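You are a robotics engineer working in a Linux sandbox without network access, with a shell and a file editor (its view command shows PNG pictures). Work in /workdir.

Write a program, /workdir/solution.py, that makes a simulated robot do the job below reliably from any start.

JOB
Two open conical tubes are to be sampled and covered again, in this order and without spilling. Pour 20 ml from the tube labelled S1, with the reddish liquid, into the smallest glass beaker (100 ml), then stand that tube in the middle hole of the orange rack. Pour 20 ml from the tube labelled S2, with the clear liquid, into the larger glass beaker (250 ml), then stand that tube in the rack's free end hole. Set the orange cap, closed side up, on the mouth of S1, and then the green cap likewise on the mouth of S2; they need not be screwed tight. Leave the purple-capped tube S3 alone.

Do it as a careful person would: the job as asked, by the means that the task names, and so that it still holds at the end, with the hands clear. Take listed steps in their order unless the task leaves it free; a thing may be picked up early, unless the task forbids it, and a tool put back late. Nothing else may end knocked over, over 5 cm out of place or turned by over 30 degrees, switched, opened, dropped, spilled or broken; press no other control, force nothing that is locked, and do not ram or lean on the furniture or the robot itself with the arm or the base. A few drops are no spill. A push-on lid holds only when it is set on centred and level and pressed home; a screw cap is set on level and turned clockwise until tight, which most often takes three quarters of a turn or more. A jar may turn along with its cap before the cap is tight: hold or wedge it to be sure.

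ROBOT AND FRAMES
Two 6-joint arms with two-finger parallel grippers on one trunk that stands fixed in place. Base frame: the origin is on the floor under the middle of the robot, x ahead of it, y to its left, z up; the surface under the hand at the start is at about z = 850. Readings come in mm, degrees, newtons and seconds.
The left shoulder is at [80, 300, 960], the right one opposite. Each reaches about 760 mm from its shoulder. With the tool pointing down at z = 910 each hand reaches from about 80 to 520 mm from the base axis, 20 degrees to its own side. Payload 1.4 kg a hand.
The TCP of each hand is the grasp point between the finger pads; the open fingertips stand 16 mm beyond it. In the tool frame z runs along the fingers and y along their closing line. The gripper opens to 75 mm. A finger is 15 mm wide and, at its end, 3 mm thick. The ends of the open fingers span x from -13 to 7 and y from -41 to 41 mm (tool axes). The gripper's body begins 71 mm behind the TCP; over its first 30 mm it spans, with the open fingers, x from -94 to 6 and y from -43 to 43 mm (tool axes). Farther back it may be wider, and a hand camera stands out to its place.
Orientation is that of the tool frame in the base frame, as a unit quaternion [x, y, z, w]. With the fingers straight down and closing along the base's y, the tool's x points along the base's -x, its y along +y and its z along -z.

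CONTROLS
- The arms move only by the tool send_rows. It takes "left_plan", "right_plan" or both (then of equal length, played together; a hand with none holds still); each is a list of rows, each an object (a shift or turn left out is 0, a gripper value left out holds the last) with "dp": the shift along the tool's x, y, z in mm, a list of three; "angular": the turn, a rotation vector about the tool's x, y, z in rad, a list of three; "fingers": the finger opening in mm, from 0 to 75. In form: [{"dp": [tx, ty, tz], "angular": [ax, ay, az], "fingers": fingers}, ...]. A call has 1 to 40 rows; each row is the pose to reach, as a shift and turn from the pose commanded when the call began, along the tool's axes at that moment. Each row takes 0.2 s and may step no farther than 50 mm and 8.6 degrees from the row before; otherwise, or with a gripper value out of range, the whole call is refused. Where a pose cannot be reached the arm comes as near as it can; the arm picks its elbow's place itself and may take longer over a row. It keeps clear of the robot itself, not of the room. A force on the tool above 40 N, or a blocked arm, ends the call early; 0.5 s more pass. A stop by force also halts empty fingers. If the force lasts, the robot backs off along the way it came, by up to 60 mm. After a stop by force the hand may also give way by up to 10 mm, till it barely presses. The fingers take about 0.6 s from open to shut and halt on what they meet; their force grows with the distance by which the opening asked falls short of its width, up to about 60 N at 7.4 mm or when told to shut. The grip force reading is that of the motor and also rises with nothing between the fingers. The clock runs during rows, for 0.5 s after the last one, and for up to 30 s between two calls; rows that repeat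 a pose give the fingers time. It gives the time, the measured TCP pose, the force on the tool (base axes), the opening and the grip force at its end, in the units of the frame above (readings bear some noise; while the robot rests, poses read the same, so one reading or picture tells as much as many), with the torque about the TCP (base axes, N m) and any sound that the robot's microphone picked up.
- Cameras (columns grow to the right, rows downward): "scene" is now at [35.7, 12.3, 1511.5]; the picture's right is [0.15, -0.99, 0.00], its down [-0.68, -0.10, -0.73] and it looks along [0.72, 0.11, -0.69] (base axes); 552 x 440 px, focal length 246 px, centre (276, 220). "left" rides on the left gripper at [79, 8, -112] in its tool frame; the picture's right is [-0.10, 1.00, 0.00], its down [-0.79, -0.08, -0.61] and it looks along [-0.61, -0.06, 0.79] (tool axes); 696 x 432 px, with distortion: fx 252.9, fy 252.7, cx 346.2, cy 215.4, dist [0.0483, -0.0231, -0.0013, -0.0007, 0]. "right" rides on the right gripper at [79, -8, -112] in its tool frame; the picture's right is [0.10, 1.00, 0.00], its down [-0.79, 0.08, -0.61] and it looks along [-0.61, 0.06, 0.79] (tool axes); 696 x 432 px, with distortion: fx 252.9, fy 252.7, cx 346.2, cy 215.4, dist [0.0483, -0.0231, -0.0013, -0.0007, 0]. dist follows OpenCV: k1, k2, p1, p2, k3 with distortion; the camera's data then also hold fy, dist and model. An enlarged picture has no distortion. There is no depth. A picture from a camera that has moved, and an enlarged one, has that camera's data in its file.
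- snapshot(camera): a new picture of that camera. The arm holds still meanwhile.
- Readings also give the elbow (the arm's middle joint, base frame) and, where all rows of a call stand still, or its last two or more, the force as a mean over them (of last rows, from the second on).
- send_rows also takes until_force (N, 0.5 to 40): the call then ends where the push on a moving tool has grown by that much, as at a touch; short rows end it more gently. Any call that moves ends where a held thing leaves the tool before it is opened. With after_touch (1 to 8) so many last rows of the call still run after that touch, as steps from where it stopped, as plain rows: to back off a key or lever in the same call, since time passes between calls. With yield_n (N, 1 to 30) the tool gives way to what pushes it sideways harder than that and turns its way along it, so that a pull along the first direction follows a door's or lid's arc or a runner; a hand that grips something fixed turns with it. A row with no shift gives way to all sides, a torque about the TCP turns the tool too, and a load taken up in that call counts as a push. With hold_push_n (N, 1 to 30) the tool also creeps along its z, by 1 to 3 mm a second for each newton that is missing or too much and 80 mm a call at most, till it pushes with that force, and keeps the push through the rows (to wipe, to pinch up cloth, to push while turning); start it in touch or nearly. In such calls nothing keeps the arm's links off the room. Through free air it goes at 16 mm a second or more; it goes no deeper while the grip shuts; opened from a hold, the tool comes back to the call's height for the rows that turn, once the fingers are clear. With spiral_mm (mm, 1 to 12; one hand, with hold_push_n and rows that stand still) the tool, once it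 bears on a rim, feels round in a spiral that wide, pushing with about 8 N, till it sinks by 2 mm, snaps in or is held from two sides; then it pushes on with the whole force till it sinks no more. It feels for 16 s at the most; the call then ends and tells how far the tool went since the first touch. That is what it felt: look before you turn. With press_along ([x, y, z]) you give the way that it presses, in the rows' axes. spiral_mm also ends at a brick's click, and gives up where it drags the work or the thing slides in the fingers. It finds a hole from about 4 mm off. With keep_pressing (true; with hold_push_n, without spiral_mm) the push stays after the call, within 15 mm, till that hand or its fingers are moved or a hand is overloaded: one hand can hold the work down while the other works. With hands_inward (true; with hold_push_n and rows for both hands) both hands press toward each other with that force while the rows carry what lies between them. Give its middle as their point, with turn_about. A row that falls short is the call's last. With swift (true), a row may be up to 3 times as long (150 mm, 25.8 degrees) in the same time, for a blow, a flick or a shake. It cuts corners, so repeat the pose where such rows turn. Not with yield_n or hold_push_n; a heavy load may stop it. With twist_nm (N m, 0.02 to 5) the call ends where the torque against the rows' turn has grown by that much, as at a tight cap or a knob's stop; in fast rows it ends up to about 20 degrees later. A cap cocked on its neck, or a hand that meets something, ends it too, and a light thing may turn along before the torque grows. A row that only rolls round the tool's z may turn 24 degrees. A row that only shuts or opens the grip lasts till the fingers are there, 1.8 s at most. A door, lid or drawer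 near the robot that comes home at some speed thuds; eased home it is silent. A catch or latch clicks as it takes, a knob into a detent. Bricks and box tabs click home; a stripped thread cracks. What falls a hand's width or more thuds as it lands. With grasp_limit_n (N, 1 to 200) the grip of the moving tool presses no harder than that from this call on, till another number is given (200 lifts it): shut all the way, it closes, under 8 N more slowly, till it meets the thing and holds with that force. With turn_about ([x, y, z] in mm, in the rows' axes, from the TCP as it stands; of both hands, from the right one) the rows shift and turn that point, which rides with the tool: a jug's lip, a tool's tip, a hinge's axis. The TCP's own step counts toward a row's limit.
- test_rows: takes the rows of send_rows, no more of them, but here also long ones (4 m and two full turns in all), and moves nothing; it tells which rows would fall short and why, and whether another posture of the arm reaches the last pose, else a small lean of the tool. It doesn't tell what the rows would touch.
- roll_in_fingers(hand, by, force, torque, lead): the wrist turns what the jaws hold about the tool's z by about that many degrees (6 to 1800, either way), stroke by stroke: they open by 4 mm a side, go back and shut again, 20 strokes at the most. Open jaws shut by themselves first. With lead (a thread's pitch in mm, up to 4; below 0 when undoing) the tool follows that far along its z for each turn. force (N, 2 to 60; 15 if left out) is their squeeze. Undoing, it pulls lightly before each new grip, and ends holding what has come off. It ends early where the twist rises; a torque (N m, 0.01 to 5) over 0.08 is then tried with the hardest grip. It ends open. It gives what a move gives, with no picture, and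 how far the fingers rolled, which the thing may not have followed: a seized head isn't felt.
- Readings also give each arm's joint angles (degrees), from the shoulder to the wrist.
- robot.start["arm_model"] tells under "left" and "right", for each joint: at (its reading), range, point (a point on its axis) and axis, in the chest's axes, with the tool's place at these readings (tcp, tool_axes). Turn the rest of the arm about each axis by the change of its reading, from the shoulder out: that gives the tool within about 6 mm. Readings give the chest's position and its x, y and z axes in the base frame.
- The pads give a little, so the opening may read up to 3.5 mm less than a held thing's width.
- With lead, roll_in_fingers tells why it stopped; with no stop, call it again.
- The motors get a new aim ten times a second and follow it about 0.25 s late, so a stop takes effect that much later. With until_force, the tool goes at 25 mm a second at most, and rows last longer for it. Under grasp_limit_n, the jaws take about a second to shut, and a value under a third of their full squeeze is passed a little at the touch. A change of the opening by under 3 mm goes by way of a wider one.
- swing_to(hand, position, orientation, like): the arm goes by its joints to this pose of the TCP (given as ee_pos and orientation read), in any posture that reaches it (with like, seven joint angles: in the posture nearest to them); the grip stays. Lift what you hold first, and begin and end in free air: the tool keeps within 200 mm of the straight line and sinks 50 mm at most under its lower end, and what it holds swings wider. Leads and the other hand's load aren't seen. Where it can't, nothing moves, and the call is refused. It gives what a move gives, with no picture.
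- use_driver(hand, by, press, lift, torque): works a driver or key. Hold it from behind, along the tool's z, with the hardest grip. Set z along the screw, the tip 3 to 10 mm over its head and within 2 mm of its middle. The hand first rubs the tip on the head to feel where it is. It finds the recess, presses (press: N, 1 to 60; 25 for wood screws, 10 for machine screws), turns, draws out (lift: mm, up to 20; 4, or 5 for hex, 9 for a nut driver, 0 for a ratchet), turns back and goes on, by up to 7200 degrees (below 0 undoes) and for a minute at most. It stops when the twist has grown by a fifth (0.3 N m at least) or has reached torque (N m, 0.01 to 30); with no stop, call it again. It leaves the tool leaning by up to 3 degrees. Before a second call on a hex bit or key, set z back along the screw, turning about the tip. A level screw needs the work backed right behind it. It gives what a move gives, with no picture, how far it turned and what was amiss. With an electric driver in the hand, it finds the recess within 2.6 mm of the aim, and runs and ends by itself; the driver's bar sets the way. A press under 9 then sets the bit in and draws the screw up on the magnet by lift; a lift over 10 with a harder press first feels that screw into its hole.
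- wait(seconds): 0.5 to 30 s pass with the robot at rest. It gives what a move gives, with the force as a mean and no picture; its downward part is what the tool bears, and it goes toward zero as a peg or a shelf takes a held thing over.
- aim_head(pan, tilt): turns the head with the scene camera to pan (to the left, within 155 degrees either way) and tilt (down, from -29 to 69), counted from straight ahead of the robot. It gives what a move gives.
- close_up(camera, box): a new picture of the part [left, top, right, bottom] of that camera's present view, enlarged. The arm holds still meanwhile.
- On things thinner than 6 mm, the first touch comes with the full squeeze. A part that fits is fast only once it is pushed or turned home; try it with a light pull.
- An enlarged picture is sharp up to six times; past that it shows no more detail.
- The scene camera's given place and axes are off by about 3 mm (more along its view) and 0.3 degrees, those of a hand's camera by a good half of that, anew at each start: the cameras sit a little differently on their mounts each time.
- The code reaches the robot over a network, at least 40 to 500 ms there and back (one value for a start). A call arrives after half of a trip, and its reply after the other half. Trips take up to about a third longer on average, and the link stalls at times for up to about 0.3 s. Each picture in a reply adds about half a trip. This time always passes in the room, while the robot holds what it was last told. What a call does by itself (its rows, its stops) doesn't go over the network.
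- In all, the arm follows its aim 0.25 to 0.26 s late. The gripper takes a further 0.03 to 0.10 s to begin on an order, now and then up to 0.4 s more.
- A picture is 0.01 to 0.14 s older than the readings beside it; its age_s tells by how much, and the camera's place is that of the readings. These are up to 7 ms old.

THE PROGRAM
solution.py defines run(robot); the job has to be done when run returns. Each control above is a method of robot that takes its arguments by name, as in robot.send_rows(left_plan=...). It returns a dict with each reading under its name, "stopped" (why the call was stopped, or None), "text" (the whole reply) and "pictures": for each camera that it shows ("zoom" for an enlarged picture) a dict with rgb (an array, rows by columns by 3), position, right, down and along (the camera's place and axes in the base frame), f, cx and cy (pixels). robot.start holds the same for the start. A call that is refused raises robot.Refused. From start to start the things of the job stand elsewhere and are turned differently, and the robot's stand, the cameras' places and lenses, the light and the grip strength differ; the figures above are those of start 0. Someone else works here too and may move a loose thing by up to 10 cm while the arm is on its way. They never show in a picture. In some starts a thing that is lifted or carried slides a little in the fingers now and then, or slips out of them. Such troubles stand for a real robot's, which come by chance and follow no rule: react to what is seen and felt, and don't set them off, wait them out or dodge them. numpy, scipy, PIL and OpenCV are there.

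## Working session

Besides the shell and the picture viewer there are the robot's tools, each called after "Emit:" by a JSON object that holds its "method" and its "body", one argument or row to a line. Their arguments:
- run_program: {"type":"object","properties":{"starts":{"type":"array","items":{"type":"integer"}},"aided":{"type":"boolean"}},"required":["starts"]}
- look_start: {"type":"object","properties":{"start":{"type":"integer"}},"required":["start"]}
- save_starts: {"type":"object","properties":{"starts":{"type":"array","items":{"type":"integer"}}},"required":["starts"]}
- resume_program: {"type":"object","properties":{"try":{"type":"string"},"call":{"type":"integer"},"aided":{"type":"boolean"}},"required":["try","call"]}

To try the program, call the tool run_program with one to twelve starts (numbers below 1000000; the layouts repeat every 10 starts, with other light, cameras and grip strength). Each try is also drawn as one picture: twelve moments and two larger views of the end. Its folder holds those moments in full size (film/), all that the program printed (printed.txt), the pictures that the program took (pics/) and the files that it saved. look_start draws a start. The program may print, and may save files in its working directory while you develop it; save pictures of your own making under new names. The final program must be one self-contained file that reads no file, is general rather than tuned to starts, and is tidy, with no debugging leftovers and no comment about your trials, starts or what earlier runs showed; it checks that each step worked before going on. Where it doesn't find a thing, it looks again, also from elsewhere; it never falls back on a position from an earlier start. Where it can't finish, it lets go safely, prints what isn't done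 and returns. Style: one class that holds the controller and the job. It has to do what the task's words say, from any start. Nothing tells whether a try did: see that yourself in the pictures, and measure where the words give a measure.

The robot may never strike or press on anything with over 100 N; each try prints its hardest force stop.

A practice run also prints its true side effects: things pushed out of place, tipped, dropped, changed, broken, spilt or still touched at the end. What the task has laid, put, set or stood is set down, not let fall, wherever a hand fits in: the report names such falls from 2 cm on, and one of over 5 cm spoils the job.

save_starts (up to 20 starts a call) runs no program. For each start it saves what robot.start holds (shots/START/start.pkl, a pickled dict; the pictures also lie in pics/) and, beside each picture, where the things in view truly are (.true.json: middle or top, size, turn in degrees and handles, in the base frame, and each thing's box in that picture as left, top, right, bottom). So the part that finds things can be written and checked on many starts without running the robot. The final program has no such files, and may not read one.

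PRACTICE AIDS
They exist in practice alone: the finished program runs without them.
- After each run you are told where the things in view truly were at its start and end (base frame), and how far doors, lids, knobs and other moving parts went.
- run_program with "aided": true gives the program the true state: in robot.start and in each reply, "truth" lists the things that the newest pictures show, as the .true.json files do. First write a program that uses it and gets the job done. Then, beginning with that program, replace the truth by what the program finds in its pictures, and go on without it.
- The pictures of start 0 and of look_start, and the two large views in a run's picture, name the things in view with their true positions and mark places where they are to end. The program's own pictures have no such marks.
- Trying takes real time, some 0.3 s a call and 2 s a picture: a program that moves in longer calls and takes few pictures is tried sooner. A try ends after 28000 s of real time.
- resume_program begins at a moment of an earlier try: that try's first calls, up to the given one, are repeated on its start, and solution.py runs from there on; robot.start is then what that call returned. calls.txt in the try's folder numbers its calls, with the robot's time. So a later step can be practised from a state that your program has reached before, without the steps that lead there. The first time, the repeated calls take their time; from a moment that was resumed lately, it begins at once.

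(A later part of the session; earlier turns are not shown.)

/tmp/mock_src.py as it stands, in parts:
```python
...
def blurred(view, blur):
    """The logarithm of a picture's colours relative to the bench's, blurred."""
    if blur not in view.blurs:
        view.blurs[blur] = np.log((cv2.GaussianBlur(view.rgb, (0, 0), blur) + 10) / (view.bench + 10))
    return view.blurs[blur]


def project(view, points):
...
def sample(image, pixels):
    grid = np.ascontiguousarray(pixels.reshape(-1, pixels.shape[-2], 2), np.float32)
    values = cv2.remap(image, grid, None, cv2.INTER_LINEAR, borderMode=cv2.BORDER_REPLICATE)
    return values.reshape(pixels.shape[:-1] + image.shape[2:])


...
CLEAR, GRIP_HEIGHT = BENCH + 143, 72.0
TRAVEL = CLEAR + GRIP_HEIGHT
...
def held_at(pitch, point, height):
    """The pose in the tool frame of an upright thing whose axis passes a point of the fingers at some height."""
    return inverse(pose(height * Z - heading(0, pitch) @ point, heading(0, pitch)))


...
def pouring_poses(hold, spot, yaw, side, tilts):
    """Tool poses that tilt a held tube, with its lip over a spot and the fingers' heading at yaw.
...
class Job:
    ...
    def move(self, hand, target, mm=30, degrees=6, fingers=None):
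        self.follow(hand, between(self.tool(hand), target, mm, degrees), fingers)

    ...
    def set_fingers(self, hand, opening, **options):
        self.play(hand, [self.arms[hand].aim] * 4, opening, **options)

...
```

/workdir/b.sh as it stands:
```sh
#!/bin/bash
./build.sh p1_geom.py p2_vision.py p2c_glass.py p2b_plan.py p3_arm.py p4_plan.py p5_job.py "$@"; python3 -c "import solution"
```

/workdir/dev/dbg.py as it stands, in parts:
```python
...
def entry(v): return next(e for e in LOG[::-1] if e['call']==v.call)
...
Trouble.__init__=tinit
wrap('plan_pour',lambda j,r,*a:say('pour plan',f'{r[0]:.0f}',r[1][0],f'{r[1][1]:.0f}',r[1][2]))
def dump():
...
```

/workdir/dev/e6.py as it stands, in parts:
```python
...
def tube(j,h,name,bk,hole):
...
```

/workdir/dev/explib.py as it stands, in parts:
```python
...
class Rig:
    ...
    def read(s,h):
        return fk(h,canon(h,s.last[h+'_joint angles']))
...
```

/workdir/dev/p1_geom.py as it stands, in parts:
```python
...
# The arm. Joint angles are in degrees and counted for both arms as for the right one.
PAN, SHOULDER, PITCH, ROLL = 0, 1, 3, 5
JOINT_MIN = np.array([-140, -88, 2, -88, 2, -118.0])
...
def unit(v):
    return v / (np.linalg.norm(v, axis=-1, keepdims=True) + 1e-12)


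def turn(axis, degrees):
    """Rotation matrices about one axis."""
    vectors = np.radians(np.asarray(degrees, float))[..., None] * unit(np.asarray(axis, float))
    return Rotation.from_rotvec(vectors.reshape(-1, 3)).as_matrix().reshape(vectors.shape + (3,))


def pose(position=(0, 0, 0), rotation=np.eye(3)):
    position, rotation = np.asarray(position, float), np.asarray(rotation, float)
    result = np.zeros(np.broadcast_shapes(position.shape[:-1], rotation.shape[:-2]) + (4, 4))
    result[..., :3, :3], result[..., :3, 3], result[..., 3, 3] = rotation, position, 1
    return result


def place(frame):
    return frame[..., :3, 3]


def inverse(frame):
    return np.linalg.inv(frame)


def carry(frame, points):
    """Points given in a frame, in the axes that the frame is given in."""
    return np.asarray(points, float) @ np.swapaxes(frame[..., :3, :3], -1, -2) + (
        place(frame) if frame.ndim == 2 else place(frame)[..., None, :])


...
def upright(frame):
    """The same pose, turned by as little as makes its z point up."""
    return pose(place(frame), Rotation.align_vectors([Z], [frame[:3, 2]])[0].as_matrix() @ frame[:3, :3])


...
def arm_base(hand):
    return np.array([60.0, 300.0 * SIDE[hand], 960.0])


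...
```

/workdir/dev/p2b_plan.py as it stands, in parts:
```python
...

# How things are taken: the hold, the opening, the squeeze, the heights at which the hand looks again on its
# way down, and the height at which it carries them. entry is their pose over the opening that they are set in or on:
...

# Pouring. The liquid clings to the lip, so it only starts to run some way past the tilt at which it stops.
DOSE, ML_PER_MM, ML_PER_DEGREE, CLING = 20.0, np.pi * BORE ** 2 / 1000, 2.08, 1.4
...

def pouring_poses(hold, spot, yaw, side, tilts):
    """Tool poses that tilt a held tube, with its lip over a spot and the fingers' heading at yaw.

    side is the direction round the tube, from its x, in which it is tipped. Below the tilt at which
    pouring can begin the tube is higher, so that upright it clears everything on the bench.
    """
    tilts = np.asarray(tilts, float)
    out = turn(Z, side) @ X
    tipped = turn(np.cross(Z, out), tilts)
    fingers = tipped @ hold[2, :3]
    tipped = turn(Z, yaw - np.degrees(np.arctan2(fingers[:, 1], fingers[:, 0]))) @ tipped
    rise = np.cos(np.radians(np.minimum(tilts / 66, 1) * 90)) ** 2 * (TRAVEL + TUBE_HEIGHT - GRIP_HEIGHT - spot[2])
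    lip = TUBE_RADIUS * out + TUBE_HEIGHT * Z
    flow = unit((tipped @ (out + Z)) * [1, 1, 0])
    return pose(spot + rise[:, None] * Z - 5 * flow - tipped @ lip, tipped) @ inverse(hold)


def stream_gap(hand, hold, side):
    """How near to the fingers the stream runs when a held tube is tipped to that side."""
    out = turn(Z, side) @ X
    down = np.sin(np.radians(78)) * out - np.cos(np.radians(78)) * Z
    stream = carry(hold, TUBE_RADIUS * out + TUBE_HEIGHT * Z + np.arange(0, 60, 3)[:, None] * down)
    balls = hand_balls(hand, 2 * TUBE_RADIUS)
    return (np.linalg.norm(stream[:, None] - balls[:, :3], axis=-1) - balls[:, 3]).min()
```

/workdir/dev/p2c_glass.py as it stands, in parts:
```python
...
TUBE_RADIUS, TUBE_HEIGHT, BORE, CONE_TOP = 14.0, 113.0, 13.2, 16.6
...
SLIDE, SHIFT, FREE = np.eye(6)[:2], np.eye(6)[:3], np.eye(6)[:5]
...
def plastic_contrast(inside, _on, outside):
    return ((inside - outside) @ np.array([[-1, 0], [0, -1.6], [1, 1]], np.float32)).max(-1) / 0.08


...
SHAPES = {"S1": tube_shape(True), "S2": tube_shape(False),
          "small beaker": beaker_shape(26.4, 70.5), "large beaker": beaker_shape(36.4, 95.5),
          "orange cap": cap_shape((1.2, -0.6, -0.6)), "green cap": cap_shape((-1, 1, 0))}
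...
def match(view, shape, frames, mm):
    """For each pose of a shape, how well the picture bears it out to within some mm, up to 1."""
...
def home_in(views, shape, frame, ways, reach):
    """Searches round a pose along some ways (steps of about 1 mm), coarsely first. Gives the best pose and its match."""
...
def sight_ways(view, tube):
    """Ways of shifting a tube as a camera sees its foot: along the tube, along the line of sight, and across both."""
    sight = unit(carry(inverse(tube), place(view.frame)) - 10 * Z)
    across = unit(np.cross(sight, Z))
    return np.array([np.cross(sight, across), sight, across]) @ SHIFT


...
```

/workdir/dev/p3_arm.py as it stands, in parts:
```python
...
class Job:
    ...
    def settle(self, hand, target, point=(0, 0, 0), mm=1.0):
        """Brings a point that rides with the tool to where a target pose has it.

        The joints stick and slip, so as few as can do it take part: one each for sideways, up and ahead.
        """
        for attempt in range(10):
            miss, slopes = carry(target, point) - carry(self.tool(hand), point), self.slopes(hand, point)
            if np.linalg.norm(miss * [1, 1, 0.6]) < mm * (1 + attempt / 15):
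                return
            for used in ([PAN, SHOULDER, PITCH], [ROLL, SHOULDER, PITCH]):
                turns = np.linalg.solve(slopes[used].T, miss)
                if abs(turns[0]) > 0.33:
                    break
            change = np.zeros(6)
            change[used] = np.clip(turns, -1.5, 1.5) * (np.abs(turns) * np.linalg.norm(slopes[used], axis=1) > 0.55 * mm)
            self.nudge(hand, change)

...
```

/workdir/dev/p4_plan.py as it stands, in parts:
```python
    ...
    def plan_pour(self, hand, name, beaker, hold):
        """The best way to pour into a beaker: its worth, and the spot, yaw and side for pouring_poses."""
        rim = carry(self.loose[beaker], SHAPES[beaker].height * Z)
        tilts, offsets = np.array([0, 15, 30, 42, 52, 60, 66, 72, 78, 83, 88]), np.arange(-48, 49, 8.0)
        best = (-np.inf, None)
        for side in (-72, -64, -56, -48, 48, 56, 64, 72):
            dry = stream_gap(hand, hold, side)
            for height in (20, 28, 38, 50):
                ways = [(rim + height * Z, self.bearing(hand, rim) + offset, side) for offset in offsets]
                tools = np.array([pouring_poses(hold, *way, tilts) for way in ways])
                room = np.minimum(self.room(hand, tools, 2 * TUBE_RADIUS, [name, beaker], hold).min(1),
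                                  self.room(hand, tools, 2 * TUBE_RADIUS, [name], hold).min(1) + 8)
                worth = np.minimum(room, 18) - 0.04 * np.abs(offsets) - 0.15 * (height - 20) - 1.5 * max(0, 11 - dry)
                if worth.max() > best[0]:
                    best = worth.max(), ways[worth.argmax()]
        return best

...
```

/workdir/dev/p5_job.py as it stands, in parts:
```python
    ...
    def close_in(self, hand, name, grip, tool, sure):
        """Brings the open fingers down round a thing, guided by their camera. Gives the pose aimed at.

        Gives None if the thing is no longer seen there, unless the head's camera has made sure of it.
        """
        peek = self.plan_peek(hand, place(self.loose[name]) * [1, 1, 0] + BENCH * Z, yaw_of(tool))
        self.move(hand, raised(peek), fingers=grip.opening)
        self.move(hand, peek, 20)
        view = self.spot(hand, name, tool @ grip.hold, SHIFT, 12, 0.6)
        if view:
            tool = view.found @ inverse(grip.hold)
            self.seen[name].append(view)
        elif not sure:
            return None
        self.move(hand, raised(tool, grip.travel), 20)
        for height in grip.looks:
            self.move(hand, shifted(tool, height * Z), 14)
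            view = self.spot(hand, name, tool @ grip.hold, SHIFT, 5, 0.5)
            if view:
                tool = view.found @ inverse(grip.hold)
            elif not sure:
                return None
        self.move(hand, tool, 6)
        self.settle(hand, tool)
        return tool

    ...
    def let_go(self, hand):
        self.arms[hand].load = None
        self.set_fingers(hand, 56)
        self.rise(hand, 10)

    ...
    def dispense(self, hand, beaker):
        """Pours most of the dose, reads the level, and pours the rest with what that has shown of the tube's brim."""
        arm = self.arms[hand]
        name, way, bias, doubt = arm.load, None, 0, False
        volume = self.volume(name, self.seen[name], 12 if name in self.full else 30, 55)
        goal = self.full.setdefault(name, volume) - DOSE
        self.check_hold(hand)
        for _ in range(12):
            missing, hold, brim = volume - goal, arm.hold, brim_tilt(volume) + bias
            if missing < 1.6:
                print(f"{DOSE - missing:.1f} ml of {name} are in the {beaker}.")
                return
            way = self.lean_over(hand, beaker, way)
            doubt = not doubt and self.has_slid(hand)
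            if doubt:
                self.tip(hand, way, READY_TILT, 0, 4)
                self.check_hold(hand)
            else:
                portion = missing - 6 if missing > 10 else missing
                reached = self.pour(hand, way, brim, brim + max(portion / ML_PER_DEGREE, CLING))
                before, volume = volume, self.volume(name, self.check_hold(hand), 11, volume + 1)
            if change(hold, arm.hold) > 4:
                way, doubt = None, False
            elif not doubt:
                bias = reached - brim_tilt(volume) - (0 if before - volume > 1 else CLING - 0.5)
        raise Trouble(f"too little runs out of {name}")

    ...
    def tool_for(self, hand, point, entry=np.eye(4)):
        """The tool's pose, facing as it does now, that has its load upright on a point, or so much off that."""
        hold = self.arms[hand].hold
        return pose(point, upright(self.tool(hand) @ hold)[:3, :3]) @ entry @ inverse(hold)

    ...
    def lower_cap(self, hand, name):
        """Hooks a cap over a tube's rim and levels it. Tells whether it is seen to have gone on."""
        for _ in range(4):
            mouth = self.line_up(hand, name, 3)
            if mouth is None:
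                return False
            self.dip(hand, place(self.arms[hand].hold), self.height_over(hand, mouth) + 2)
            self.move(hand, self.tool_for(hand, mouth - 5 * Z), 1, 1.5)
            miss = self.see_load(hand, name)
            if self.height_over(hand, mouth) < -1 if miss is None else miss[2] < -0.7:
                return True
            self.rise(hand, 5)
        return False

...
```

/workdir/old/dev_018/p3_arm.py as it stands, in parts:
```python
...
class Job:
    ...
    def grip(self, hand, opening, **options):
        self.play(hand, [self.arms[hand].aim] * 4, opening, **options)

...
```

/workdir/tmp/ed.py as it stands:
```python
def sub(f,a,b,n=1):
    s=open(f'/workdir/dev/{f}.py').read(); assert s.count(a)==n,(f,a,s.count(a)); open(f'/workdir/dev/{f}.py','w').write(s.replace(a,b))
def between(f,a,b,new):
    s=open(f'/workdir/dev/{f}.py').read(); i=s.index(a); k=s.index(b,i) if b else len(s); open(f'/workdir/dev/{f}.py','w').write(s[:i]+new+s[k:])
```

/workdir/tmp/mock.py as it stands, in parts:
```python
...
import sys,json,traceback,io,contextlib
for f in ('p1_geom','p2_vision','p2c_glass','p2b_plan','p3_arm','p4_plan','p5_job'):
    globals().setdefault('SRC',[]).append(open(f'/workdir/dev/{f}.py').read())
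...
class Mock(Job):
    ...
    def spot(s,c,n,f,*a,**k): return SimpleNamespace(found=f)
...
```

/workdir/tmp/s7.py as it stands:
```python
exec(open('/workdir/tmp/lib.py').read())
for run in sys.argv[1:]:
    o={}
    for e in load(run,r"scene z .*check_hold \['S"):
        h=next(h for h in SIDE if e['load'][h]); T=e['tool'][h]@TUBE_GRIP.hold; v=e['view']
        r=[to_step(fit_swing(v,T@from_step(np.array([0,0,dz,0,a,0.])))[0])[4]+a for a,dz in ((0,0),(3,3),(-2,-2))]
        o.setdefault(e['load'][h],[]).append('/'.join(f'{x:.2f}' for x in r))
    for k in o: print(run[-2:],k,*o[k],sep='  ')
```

View /workdir/tmp/m.png

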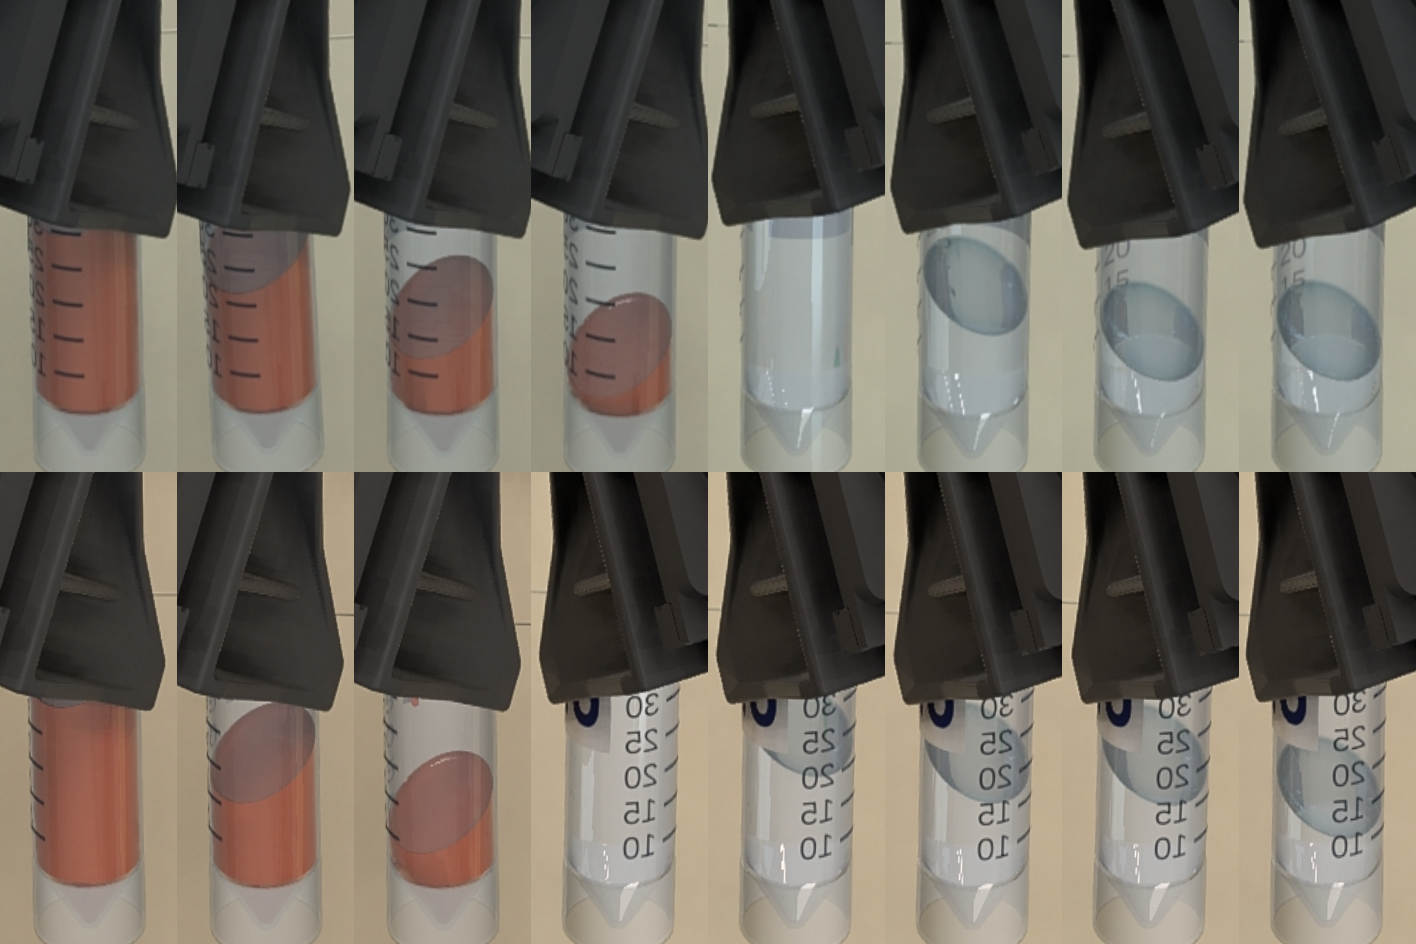

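```bash
cd /workdir && cat > tmp/f2.py <<'EOF'
exec(open('/workdir/tmp/ed.py').read())
between('p2c_glass','def fit_swing','def search','''def centre_tube(view, tube):
    """Shifts a tube, and swings it about its y, onto the line midway between its sides, from its foot to the fingers."""
    across = unit(np.cross(carry(inverse(tube), place(view.frame)), Z))
    heights, offsets = np.arange(2.0, 52), np.arange(-19, 19.01, 0.1)
    rows = sample(blurred(view, 0.9), project(view, carry(tube, heights[:, None, None] * Z + offsets[:, None] * across)))
    edges = []
    for inward in (rows[:, :190], rows[:, :-191:-1]):
        plastic = plastic_contrast(inward, None, inward[:, :20].mean(1, keepdims=True))
        edges.append((plastic > np.minimum(0.8, 0.5 * plastic[:, 30:75].max(1, keepdims=True))).argmax(1))
    slope, shift = theilslopes(0.05 * (edges[0] - edges[1]), heights)[:2]
    return tube @ pose(shift * across, turn(Y, np.degrees(slope) / across[0]))


def fit_swing(view, tube):
    """How a picture from aside shows a tube to have swung about its y, the fingers' closing line, and its match."""
    found, _ = home_in([view], TUBE_ENDS, tube, np.vstack([sight_ways(view, tube)[[0, 2]], 0.7 * FREE[4]]), 16)
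    found = centre_tube(view, centre_tube(view, found))
    return pose(rotation=(inverse(tube) @ found)[:3, :3]), match(view, TUBE_ENDS, found[None], 0.4)[0]


''')
EOF
python3 tmp/f2.py; sed -i 's|r=\[to_step.*|R=[(fit_swing(v,T@from_step(np.array([0,0,dz,0,a,0.]))),a) for a,dz in ((0,0),(3,3),(-2,-2))]; r=[to_step(x[0])[4]+a for x,a in R]+[R[0][0][1]]|' tmp/s7.py; python3 tmp/s7.py 025_start51 025_start42 025_start43 025_start44 018_start35 018_start30; python3 -c "import scipy;print(scipy.__version__)"
```

```text
51  S1  -0.22/-0.24/-0.15/0.77  -1.05/-1.03/-1.07/0.69  -0.89/-0.89/-0.88/0.76  -1.06/-0.97/-1.00/0.79
51  S2  1.12/1.12/1.08/0.78  -2.33/-2.27/-2.34/0.77  -3.82/-3.73/-3.85/0.79  -3.90/-3.86/-3.93/0.79
42  S1  -0.04/-0.11/-0.11/0.80  -0.61/-0.57/-0.57/0.81  -0.62/-0.56/-0.59/0.81
42  S2  -0.89/-0.88/-0.85/0.80  -0.79/-0.77/-0.92/0.79  -1.15/-1.20/-1.22/0.80
43  S1  -5.09/-5.08/-5.04/0.78
44  S1  -1.20/-1.23/-1.13/0.76  -1.30/-1.32/-1.32/0.77  -1.14/-1.15/-1.11/0.77
44  S2  -0.62/-0.57/-0.55/0.79  -0.88/-0.84/-0.81/0.78  -0.86/-0.89/-0.86/0.80  -0.99/-0.96/-1.02/0.81  -1.21/-1.17/-1.21/0.80
35  S1  -2.19/-2.24/-2.39/0.71  -3.50/-4.14/-3.65/0.72  -5.05/-5.91/-4.91/0.61  -4.25/-4.16/-3.24/0.62
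35  S2  -1.37/-1.37/-1.30/0.84  -0.05/0.05/-0.05/0.81  0.49/0.36/0.57/0.76
30  S1  -1.38/-1.43/-1.37/0.79  -1.25/-1.30/-1.32/0.78  -1.29/-1.19/-1.20/0.80
30  S2  -1.86/-2.24/-1.79/0.74  -1.74/-1.88/-1.79/0.73  -1.20/-1.80/-1.57/0.76
1.16.1
```

```bash
cd /workdir && cat > tmp/f3.py <<'EOF'
exec(open('/workdir/tmp/ed.py').read())
# dose
sub('p5_job','portion = missing - 6 if missing > 10 else missing','portion = missing - 8.5 if missing > 13.5 else missing')
# 3 settle
sub('p1_geom','PAN, SHOULDER, PITCH, ROLL = 0, 1, 3, 5','PAN, SHOULDER, PITCH, YAW, ROLL = 0, 1, 3, 4, 5')
sub('p3_arm','''            for used in ([PAN, SHOULDER, PITCH], [ROLL, SHOULDER, PITCH]):
''','''            for sideways in (PAN, YAW, ROLL):
                used = [sideways, SHOULDER, PITCH]
''')
# 4 close_in
sub('p5_job','''        view = self.spot(hand, name, tool @ grip.hold, SHIFT, 12, 0.6)
''','''        view = self.spot(hand, name, tool @ grip.hold, SLIDE, 12, 0.6)
''')
sub('p5_job','''            view = self.spot(hand, name, tool @ grip.hold, SHIFT, 5, 0.5)
            if view:
                tool = view.found @ inverse(grip.hold)
''','''            thing = tool @ grip.hold
            view = self.spot(hand, name, thing, SHIFT, 5, 0.5)
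            if view:
                tool = thing @ pose(grip.trust * place(inverse(thing) @ view.found)) @ inverse(grip.hold)
''')
between('p2b_plan','# How things are taken','# Pouring. The','''# How things are taken: the hold, the opening, the squeeze, the heights at which the hand looks again on its way
# down, how far it trusts those looks (ahead, aside, up), and the height at which it carries them. entry is their pose
# over the opening that they are set in or on: a cap fits closely, so it comes with its near edge low, to hook the tube.
TUBE_GRIP = SimpleNamespace(hold=held_at(28, (-3, 0, 0), GRIP_HEIGHT), opening=70, force=36, looks=(0,),
                            trust=np.array([0.25, 1, 0.25]), travel=TRAVEL, entry=pose(4 * Z))
CAP_GRIP = SimpleNamespace(hold=held_at(58, (4.9, 0, 17.3), 2.2), opening=64, force=15, looks=(25, 6),
                           trust=np.ones(3), travel=CLEAR + 20, entry=pose((-2.6, 0, 7), turn(Y, -10)))

''')
# 5 pour reach
between('p2b_plan','def pouring_poses','def stream_gap','''def pouring_poses(hold, spot, retreat, yaw, side, tilts):
    """Tool poses that tilt a held tube, with its lip over a spot and the fingers' heading at yaw.

    side is the direction round the tube, from its x, in which it is tipped. Short of the tilt at which pouring
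    can begin the lip is away from the spot, up to the whole retreat when the tube is upright.
    """
    tilts = np.asarray(tilts, float)
    out = turn(Z, side) @ X
    tipped = turn(np.cross(Z, out), tilts)
    fingers = tipped @ hold[2, :3]
    tipped = turn(Z, yaw - np.degrees(np.arctan2(fingers[:, 1], fingers[:, 0]))) @ tipped
    away = np.cos(np.radians(np.minimum(tilts / 66, 1) * 90))[:, None] ** 2 * retreat
    lip = TUBE_RADIUS * out + TUBE_HEIGHT * Z
    flow = unit((tipped @ (out + Z)) * [1, 1, 0])
    return pose(spot + away - 5 * flow - tipped @ lip, tipped) @ inverse(hold)


''')
sub('p4_plan','''the spot, yaw and side for pouring_poses."""
        rim = carry(self.loose[beaker], SHAPES[beaker].height * Z)
''','''the spot, retreat, yaw and side for pouring_poses."""
        rim = carry(self.loose[beaker], SHAPES[beaker].height * Z)
        back = (arm_base(hand) - rim) * [1, 1, 0]
        retreat = unit(back) * max(0, np.linalg.norm(back) - 580) + (TRAVEL + TUBE_HEIGHT - GRIP_HEIGHT - rim[2]) * Z
''')
sub('p4_plan','ways = [(rim + height * Z, self.bearing','ways = [(rim + height * Z, retreat - height * Z, self.bearing')
sub('dbg',"f'{r[1][1]:.0f}',r[1][2]","f'{r[1][2]:.0f}',r[1][3]")
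# 6 let_go
sub('p5_job','''        self.arms[hand].load = None
        self.set_fingers(hand, 56)
''','''        """Opens the fingers by stages, so that neither takes the thing along, and goes up."""
        arm = self.arms[hand]
        width, arm.load = 2 * SHAPES[arm.load].radius, None
        for opening in (width + 4, width + 12, 56):
            self.set_fingers(hand, opening)
''')
# 7 hook
sub('p5_job','''            self.move(hand, self.tool_for(hand, mouth - 5 * Z), 1, 1.5)
''','''            self.move(hand, self.tool_for(hand, mouth, pose((0.6, 0, -2), CAP_GRIP.entry[:3, :3])), 0.7)
            self.move(hand, self.tool_for(hand, mouth - 5 * Z), 1, 1.5)
''')
EOF
python3 tmp/f3.py; ./b.sh dbg.py; cat tmp/mock.py; time python3 tmp/mock.py 0 59 8 q | tail -12
```

```text
"""offline mock: ideal arms + ideal vision; reports reach troubles and least gaps. usage: mock.py FIRST LAST [moved]"""
import sys,json,traceback,io,contextlib
for f in ('p1_geom','p2_vision','p2c_glass','p2b_plan','p3_arm','p4_plan','p5_job'):
    globals().setdefault('SRC',[]).append(open(f'/workdir/dev/{f}.py').read())
open('/tmp/mock_src.py','w').write(''.join(SRC)); exec(compile(''.join(SRC),'/tmp/mock_src.py','exec'))
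np.set_printoptions(precision=1,suppress=True,linewidth=170)
def layout(s):
    T=json.load(open(f'/workdir/shots/{s%10}/pics/000_scene.true.json'))['things']; W={}
    r=np.array(next(t for t in T if t['name']=='tube rack')['centre'])*[1,1,0]+BENCH*Z
    tubes=sorted((t['centre'] for t in T if t['name']=='sample tube' and t['centre'][2]<908),key=lambda c:c[1])
    W['S1'],W['S2']=tubes
    for t in T:
        if t['name']=='beaker': W['small beaker' if t['size'][0]<60 else 'large beaker']=t['centre']
    W['orange cap']=r+[30,180,0]; W['green cap']=r+[50,250,0]
    return pose(r),{k:pose((v[0],v[1],BENCH)) for k,v in W.items()}
def fit_swing(v,t): return np.eye(4),1
def fit_foot(v,t): return (t@from_step(M.rng.normal(0,1,6)*[1.5,0,2,0,.7,0]*M.slides) if len(v)>1 else t),1
def home_in(v,s,f,w,r): return f,1
class Mock(Job):
    def __init__(s,seed,moved):
        global M; M=s; s.rng=rng=np.random.default_rng(seed); s.true_rack,s.W=layout(seed); s.slides=seed>=10 and rng.random()<.4; s.note=''; s.time=0
        s.rack=s.true_rack; s.loose=dict(s.W); s.racked={'S3'}; s.capped={}; s.seen={k:[] for k in s.W}; s.full={}; s.vol={'S1':36.3,'S2':41.3}; s.gaps={}
        r=place(s.rack); s.scenery=[(r[0]+350,r[1]-130,32,905),(r[0]+320,r[1]-240,50,882),(r[0]+340,r[1]-360,45,1075),(r[0]+310,r[1]+500,60,1100)]
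        if moved:
            k=rng.choice(list(s.W))
            for _ in range(200):
                p=place(s.W[k])+turn(Z,rng.uniform(0,360))@X*rng.uniform(40,100)
                if gaps(p[None]+Z,s.posts([k])+s.scenery,s.rack)[0]>SHAPES[k].radius+moved and p[0]>r[0]-40 and p[1]>r[1]-380: s.W[k]=pose(p); s.note=f'{k} to {p[:2]}'; break
        s.q={h:joint_angles(h,pose((398,301*SIDE[h],885),heading(0,89.5))) for h in SIDE}
        s.arms={h:SimpleNamespace(start=s.q[h],aim=s.q[h],slack=np.zeros(6),lead=np.zeros((2,6)),errors=np.zeros(15),sightings=[],mount=np.eye(4),load=None,hold=None,origin=None,grip=TUBE_GRIP) for h in SIDE}
        s.robot=SimpleNamespace(aim_head=lambda **k:None,wait=lambda **k:None,Refused=KeyboardInterrupt); s.opening_={h:75 for h in SIDE}
    def joints(s,h): return s.q[h]
    def balls(s,h,q):
        a=s.arms[h]; T=s.true_pose(h,q,0,a.errors); b=hand_balls(h,2*SHAPES[a.load].radius if a.load else s.opening_[h])
        if a.load in HOLES: b=np.vstack([b,np.column_stack([carry(a.hold,tube_balls()[:,:3]),tube_balls()[:,3]])])
        m,r=arm_balls(h,T,q); return np.concatenate([carry(T,b[:,:3]),m],-2),np.r_[b[:,3],r]
    def play(s,h,aims,fingers=None,**o):
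        if fingers is not None: s.opening_[h]=fingers
        q=np.array(aims); st=[f.name for f in traceback.extract_stack() if hasattr(Job,f.name)]; tag='/'.join(n for n in st[2:] if n not in('move','follow','play','nudge'))
        T=tool_pose(h,np.vstack([s.q[h],q])); d=to_step(inverse(T[:-1])@T[1:]); s.time+=.2*len(q)+.7
        assert np.linalg.norm(d[:,:3],axis=1).max()<50 and np.linalg.norm(d[:,3:],axis=1).max()<8.6,('row too long',tag)
        s.q[h]=s.arms[h].aim=q[-1]; P,R=s.balls(h,q); P2,R2=s.balls(OTHER[h],s.q[OTHER[h]][None])
        if s.arms[h].sightings:
            s.rec('arms',(np.linalg.norm(P[:,:,None]-P2[0],axis=-1)-R[:,None]-R2).min(),tag)
            s.rec('jump',10-np.abs(np.diff(q,axis=0,prepend=q[:1])).max()/2,tag)
            near=[k for k in s.W if np.linalg.norm((place(s.W[k])-place(T[-1]))[:2])<45 or np.linalg.norm((place(s.W[k])-place(T[0]))[:2])<45 and 'beaker' not in k]
            near=[k for k in near if 'beaker' not in k]
            posts=[(*place(f)[:2],SHAPES[k].radius,place(f)[2]+SHAPES[k].height) for k,f in s.W.items() if k not in near and k!=s.arms[h].load]+[(*place(s.hole('S3'))[:2],17.5,970)]
            far=pose((0,0,-999)) if ('stand_in' in tag or 'cover' in tag) else s.rack
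            s.rec('things',(gaps(P,posts,far)-R).min(),tag); s.rec('scenery',(gaps(P,s.scenery,pose((0,0,-999)))-R).min(),tag)
    def rec(s,k,g,tag):
        if g<s.gaps.get(k,(1e9,))[0]: s.gaps[k]=(g,tag)
    def settle(s,*a,**k): pass
    def holds(s,h,n): return True
    def look(s,c,*a): return SimpleNamespace(frame=np.eye(4))
    def find_rack(s): pass
    def sight_rack(s,h):
        a=s.arms[h]; a.sightings.append(1)
        if len(a.sightings)==1:
            a.errors[:6]=s.rng.normal(0,1,6)*[.5,.5,.5,3,2,2.5]; a.errors[6:9]=0; a.errors[6:9]=-place(s.true_pose(h,a.start,0,a.errors)-tool_pose(h,a.start))
    def survey(s,needed=None):
        away=[a.load for a in s.arms.values()]+[*s.racked,*s.capped]; s.loose={k:v for k,v in s.W.items() if k not in away}
    def spot(s,c,n,f,*a,**k): return SimpleNamespace(found=f)
    def has_slid(s,h): return False
    def volume(s,n,*a): return s.vol[n]
    def pour(s,h,w,b,e):
        r=Job.pour(s,h,w,b,e); n=s.arms[h].load; s.vol[n]=min(s.vol[n],(92.9-e)*2.08); s.plan=getattr(s,'plan',{}); s.plan[n]=f'{h[0]}{w[2]}/{w[0][2]-BENCH-(70.5 if n=="S1" else 95.5):.0f}/{s.worth:.0f}'; return e
    def plan_pour(s,*a): r=Job.plan_pour(s,*a); s.worth=r[0]; return r
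    def see_load(s,h,n): return place(s.tool(h)@s.arms[h].hold)-s.opening(n,s.hole(n))
    def rack_views(s,a): return {0:0}
    def let_go(s,h):
        a=s.arms[h]; s.W[a.load]=pose(place(s.tool(h)@a.hold)); Job.let_go(s,h)
    def give_up(s): s.where=[f.name+':'+str(f.lineno) for f in traceback.extract_tb(sys.exc_info()[2]) if f.name not in('run','with_load','follow')]
if __name__=='__main__':
    bad=0
    for seed in range(int(sys.argv[1]),int(sys.argv[2])):
        m=Mock(seed,int(sys.argv[3]) if len(sys.argv)>3 else 0); out=io.StringIO()
        with contextlib.redirect_stdout(out): m.run()
        t=out.getvalue().split('\n')[-2].split('Not done')[0]; ok=t.startswith('Both'); bad+=not ok
        low={k:f'{g:.0f} {tag}' for k,(g,tag) in m.gaps.items() if g<{'arms':25,'jump':3}.get(k,6)}
        low={k:v for k,v in low.items() if 'let_go' not in v or v[0]=='-'}
        if not ok or low or len(sys.argv)<5: print(seed,m.note,'ok' if ok else (t,m.where),*getattr(m,'plan',{}).values(),low)
    print('bad',bad)
9 small beaker to [ 517.2 -227.4] ok r9.017290008416545/38/15 l-24.533824031491122/38/15 {'things': '2 pick_up/take'}
13 orange cap to [480.8  78.4] ('Stopped: there is no room to take orange cap. ', ['pick_up:993']) r15.23111544534469/38/15 l-28.40254846865501/38/15 {}
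31 small beaker to [ 556.1 -146.5] ok r17.197499747905145/38/15 l-27.98229531209133/38/15 {'things': '3 pick_up/take'}
37 large beaker to [725.6 125.5] ('Stopped: there is no room to pour into the large beaker. ', ['dispense:1157', 'lean_over:1115']) r19.94831327916716/38/15 {}
44 orange cap to [401.2  89.8] ok r9.207263765520764/38/15 l-34.235205971300445/38/15 {'things': '2 pick_up/take/set_fingers'}
57 orange cap to [492.8 129.2] ('Stopped: there is no room to take orange cap. ', ['pick_up:993']) r19.94831327916716/38/15 l-19.47552464370563/38/15 {}
bad 3
real	2m42.838s
user	2m39.616s
sys	0m2.819s
```

```bash
cd /workdir && sed -i 's/f.{h\[0\]}{w\[2\]}/f'"'"'{h[0]}{w[3]}/' tmp/mock.py && ./b.sh dbg.py
```

```text
(no output)
```

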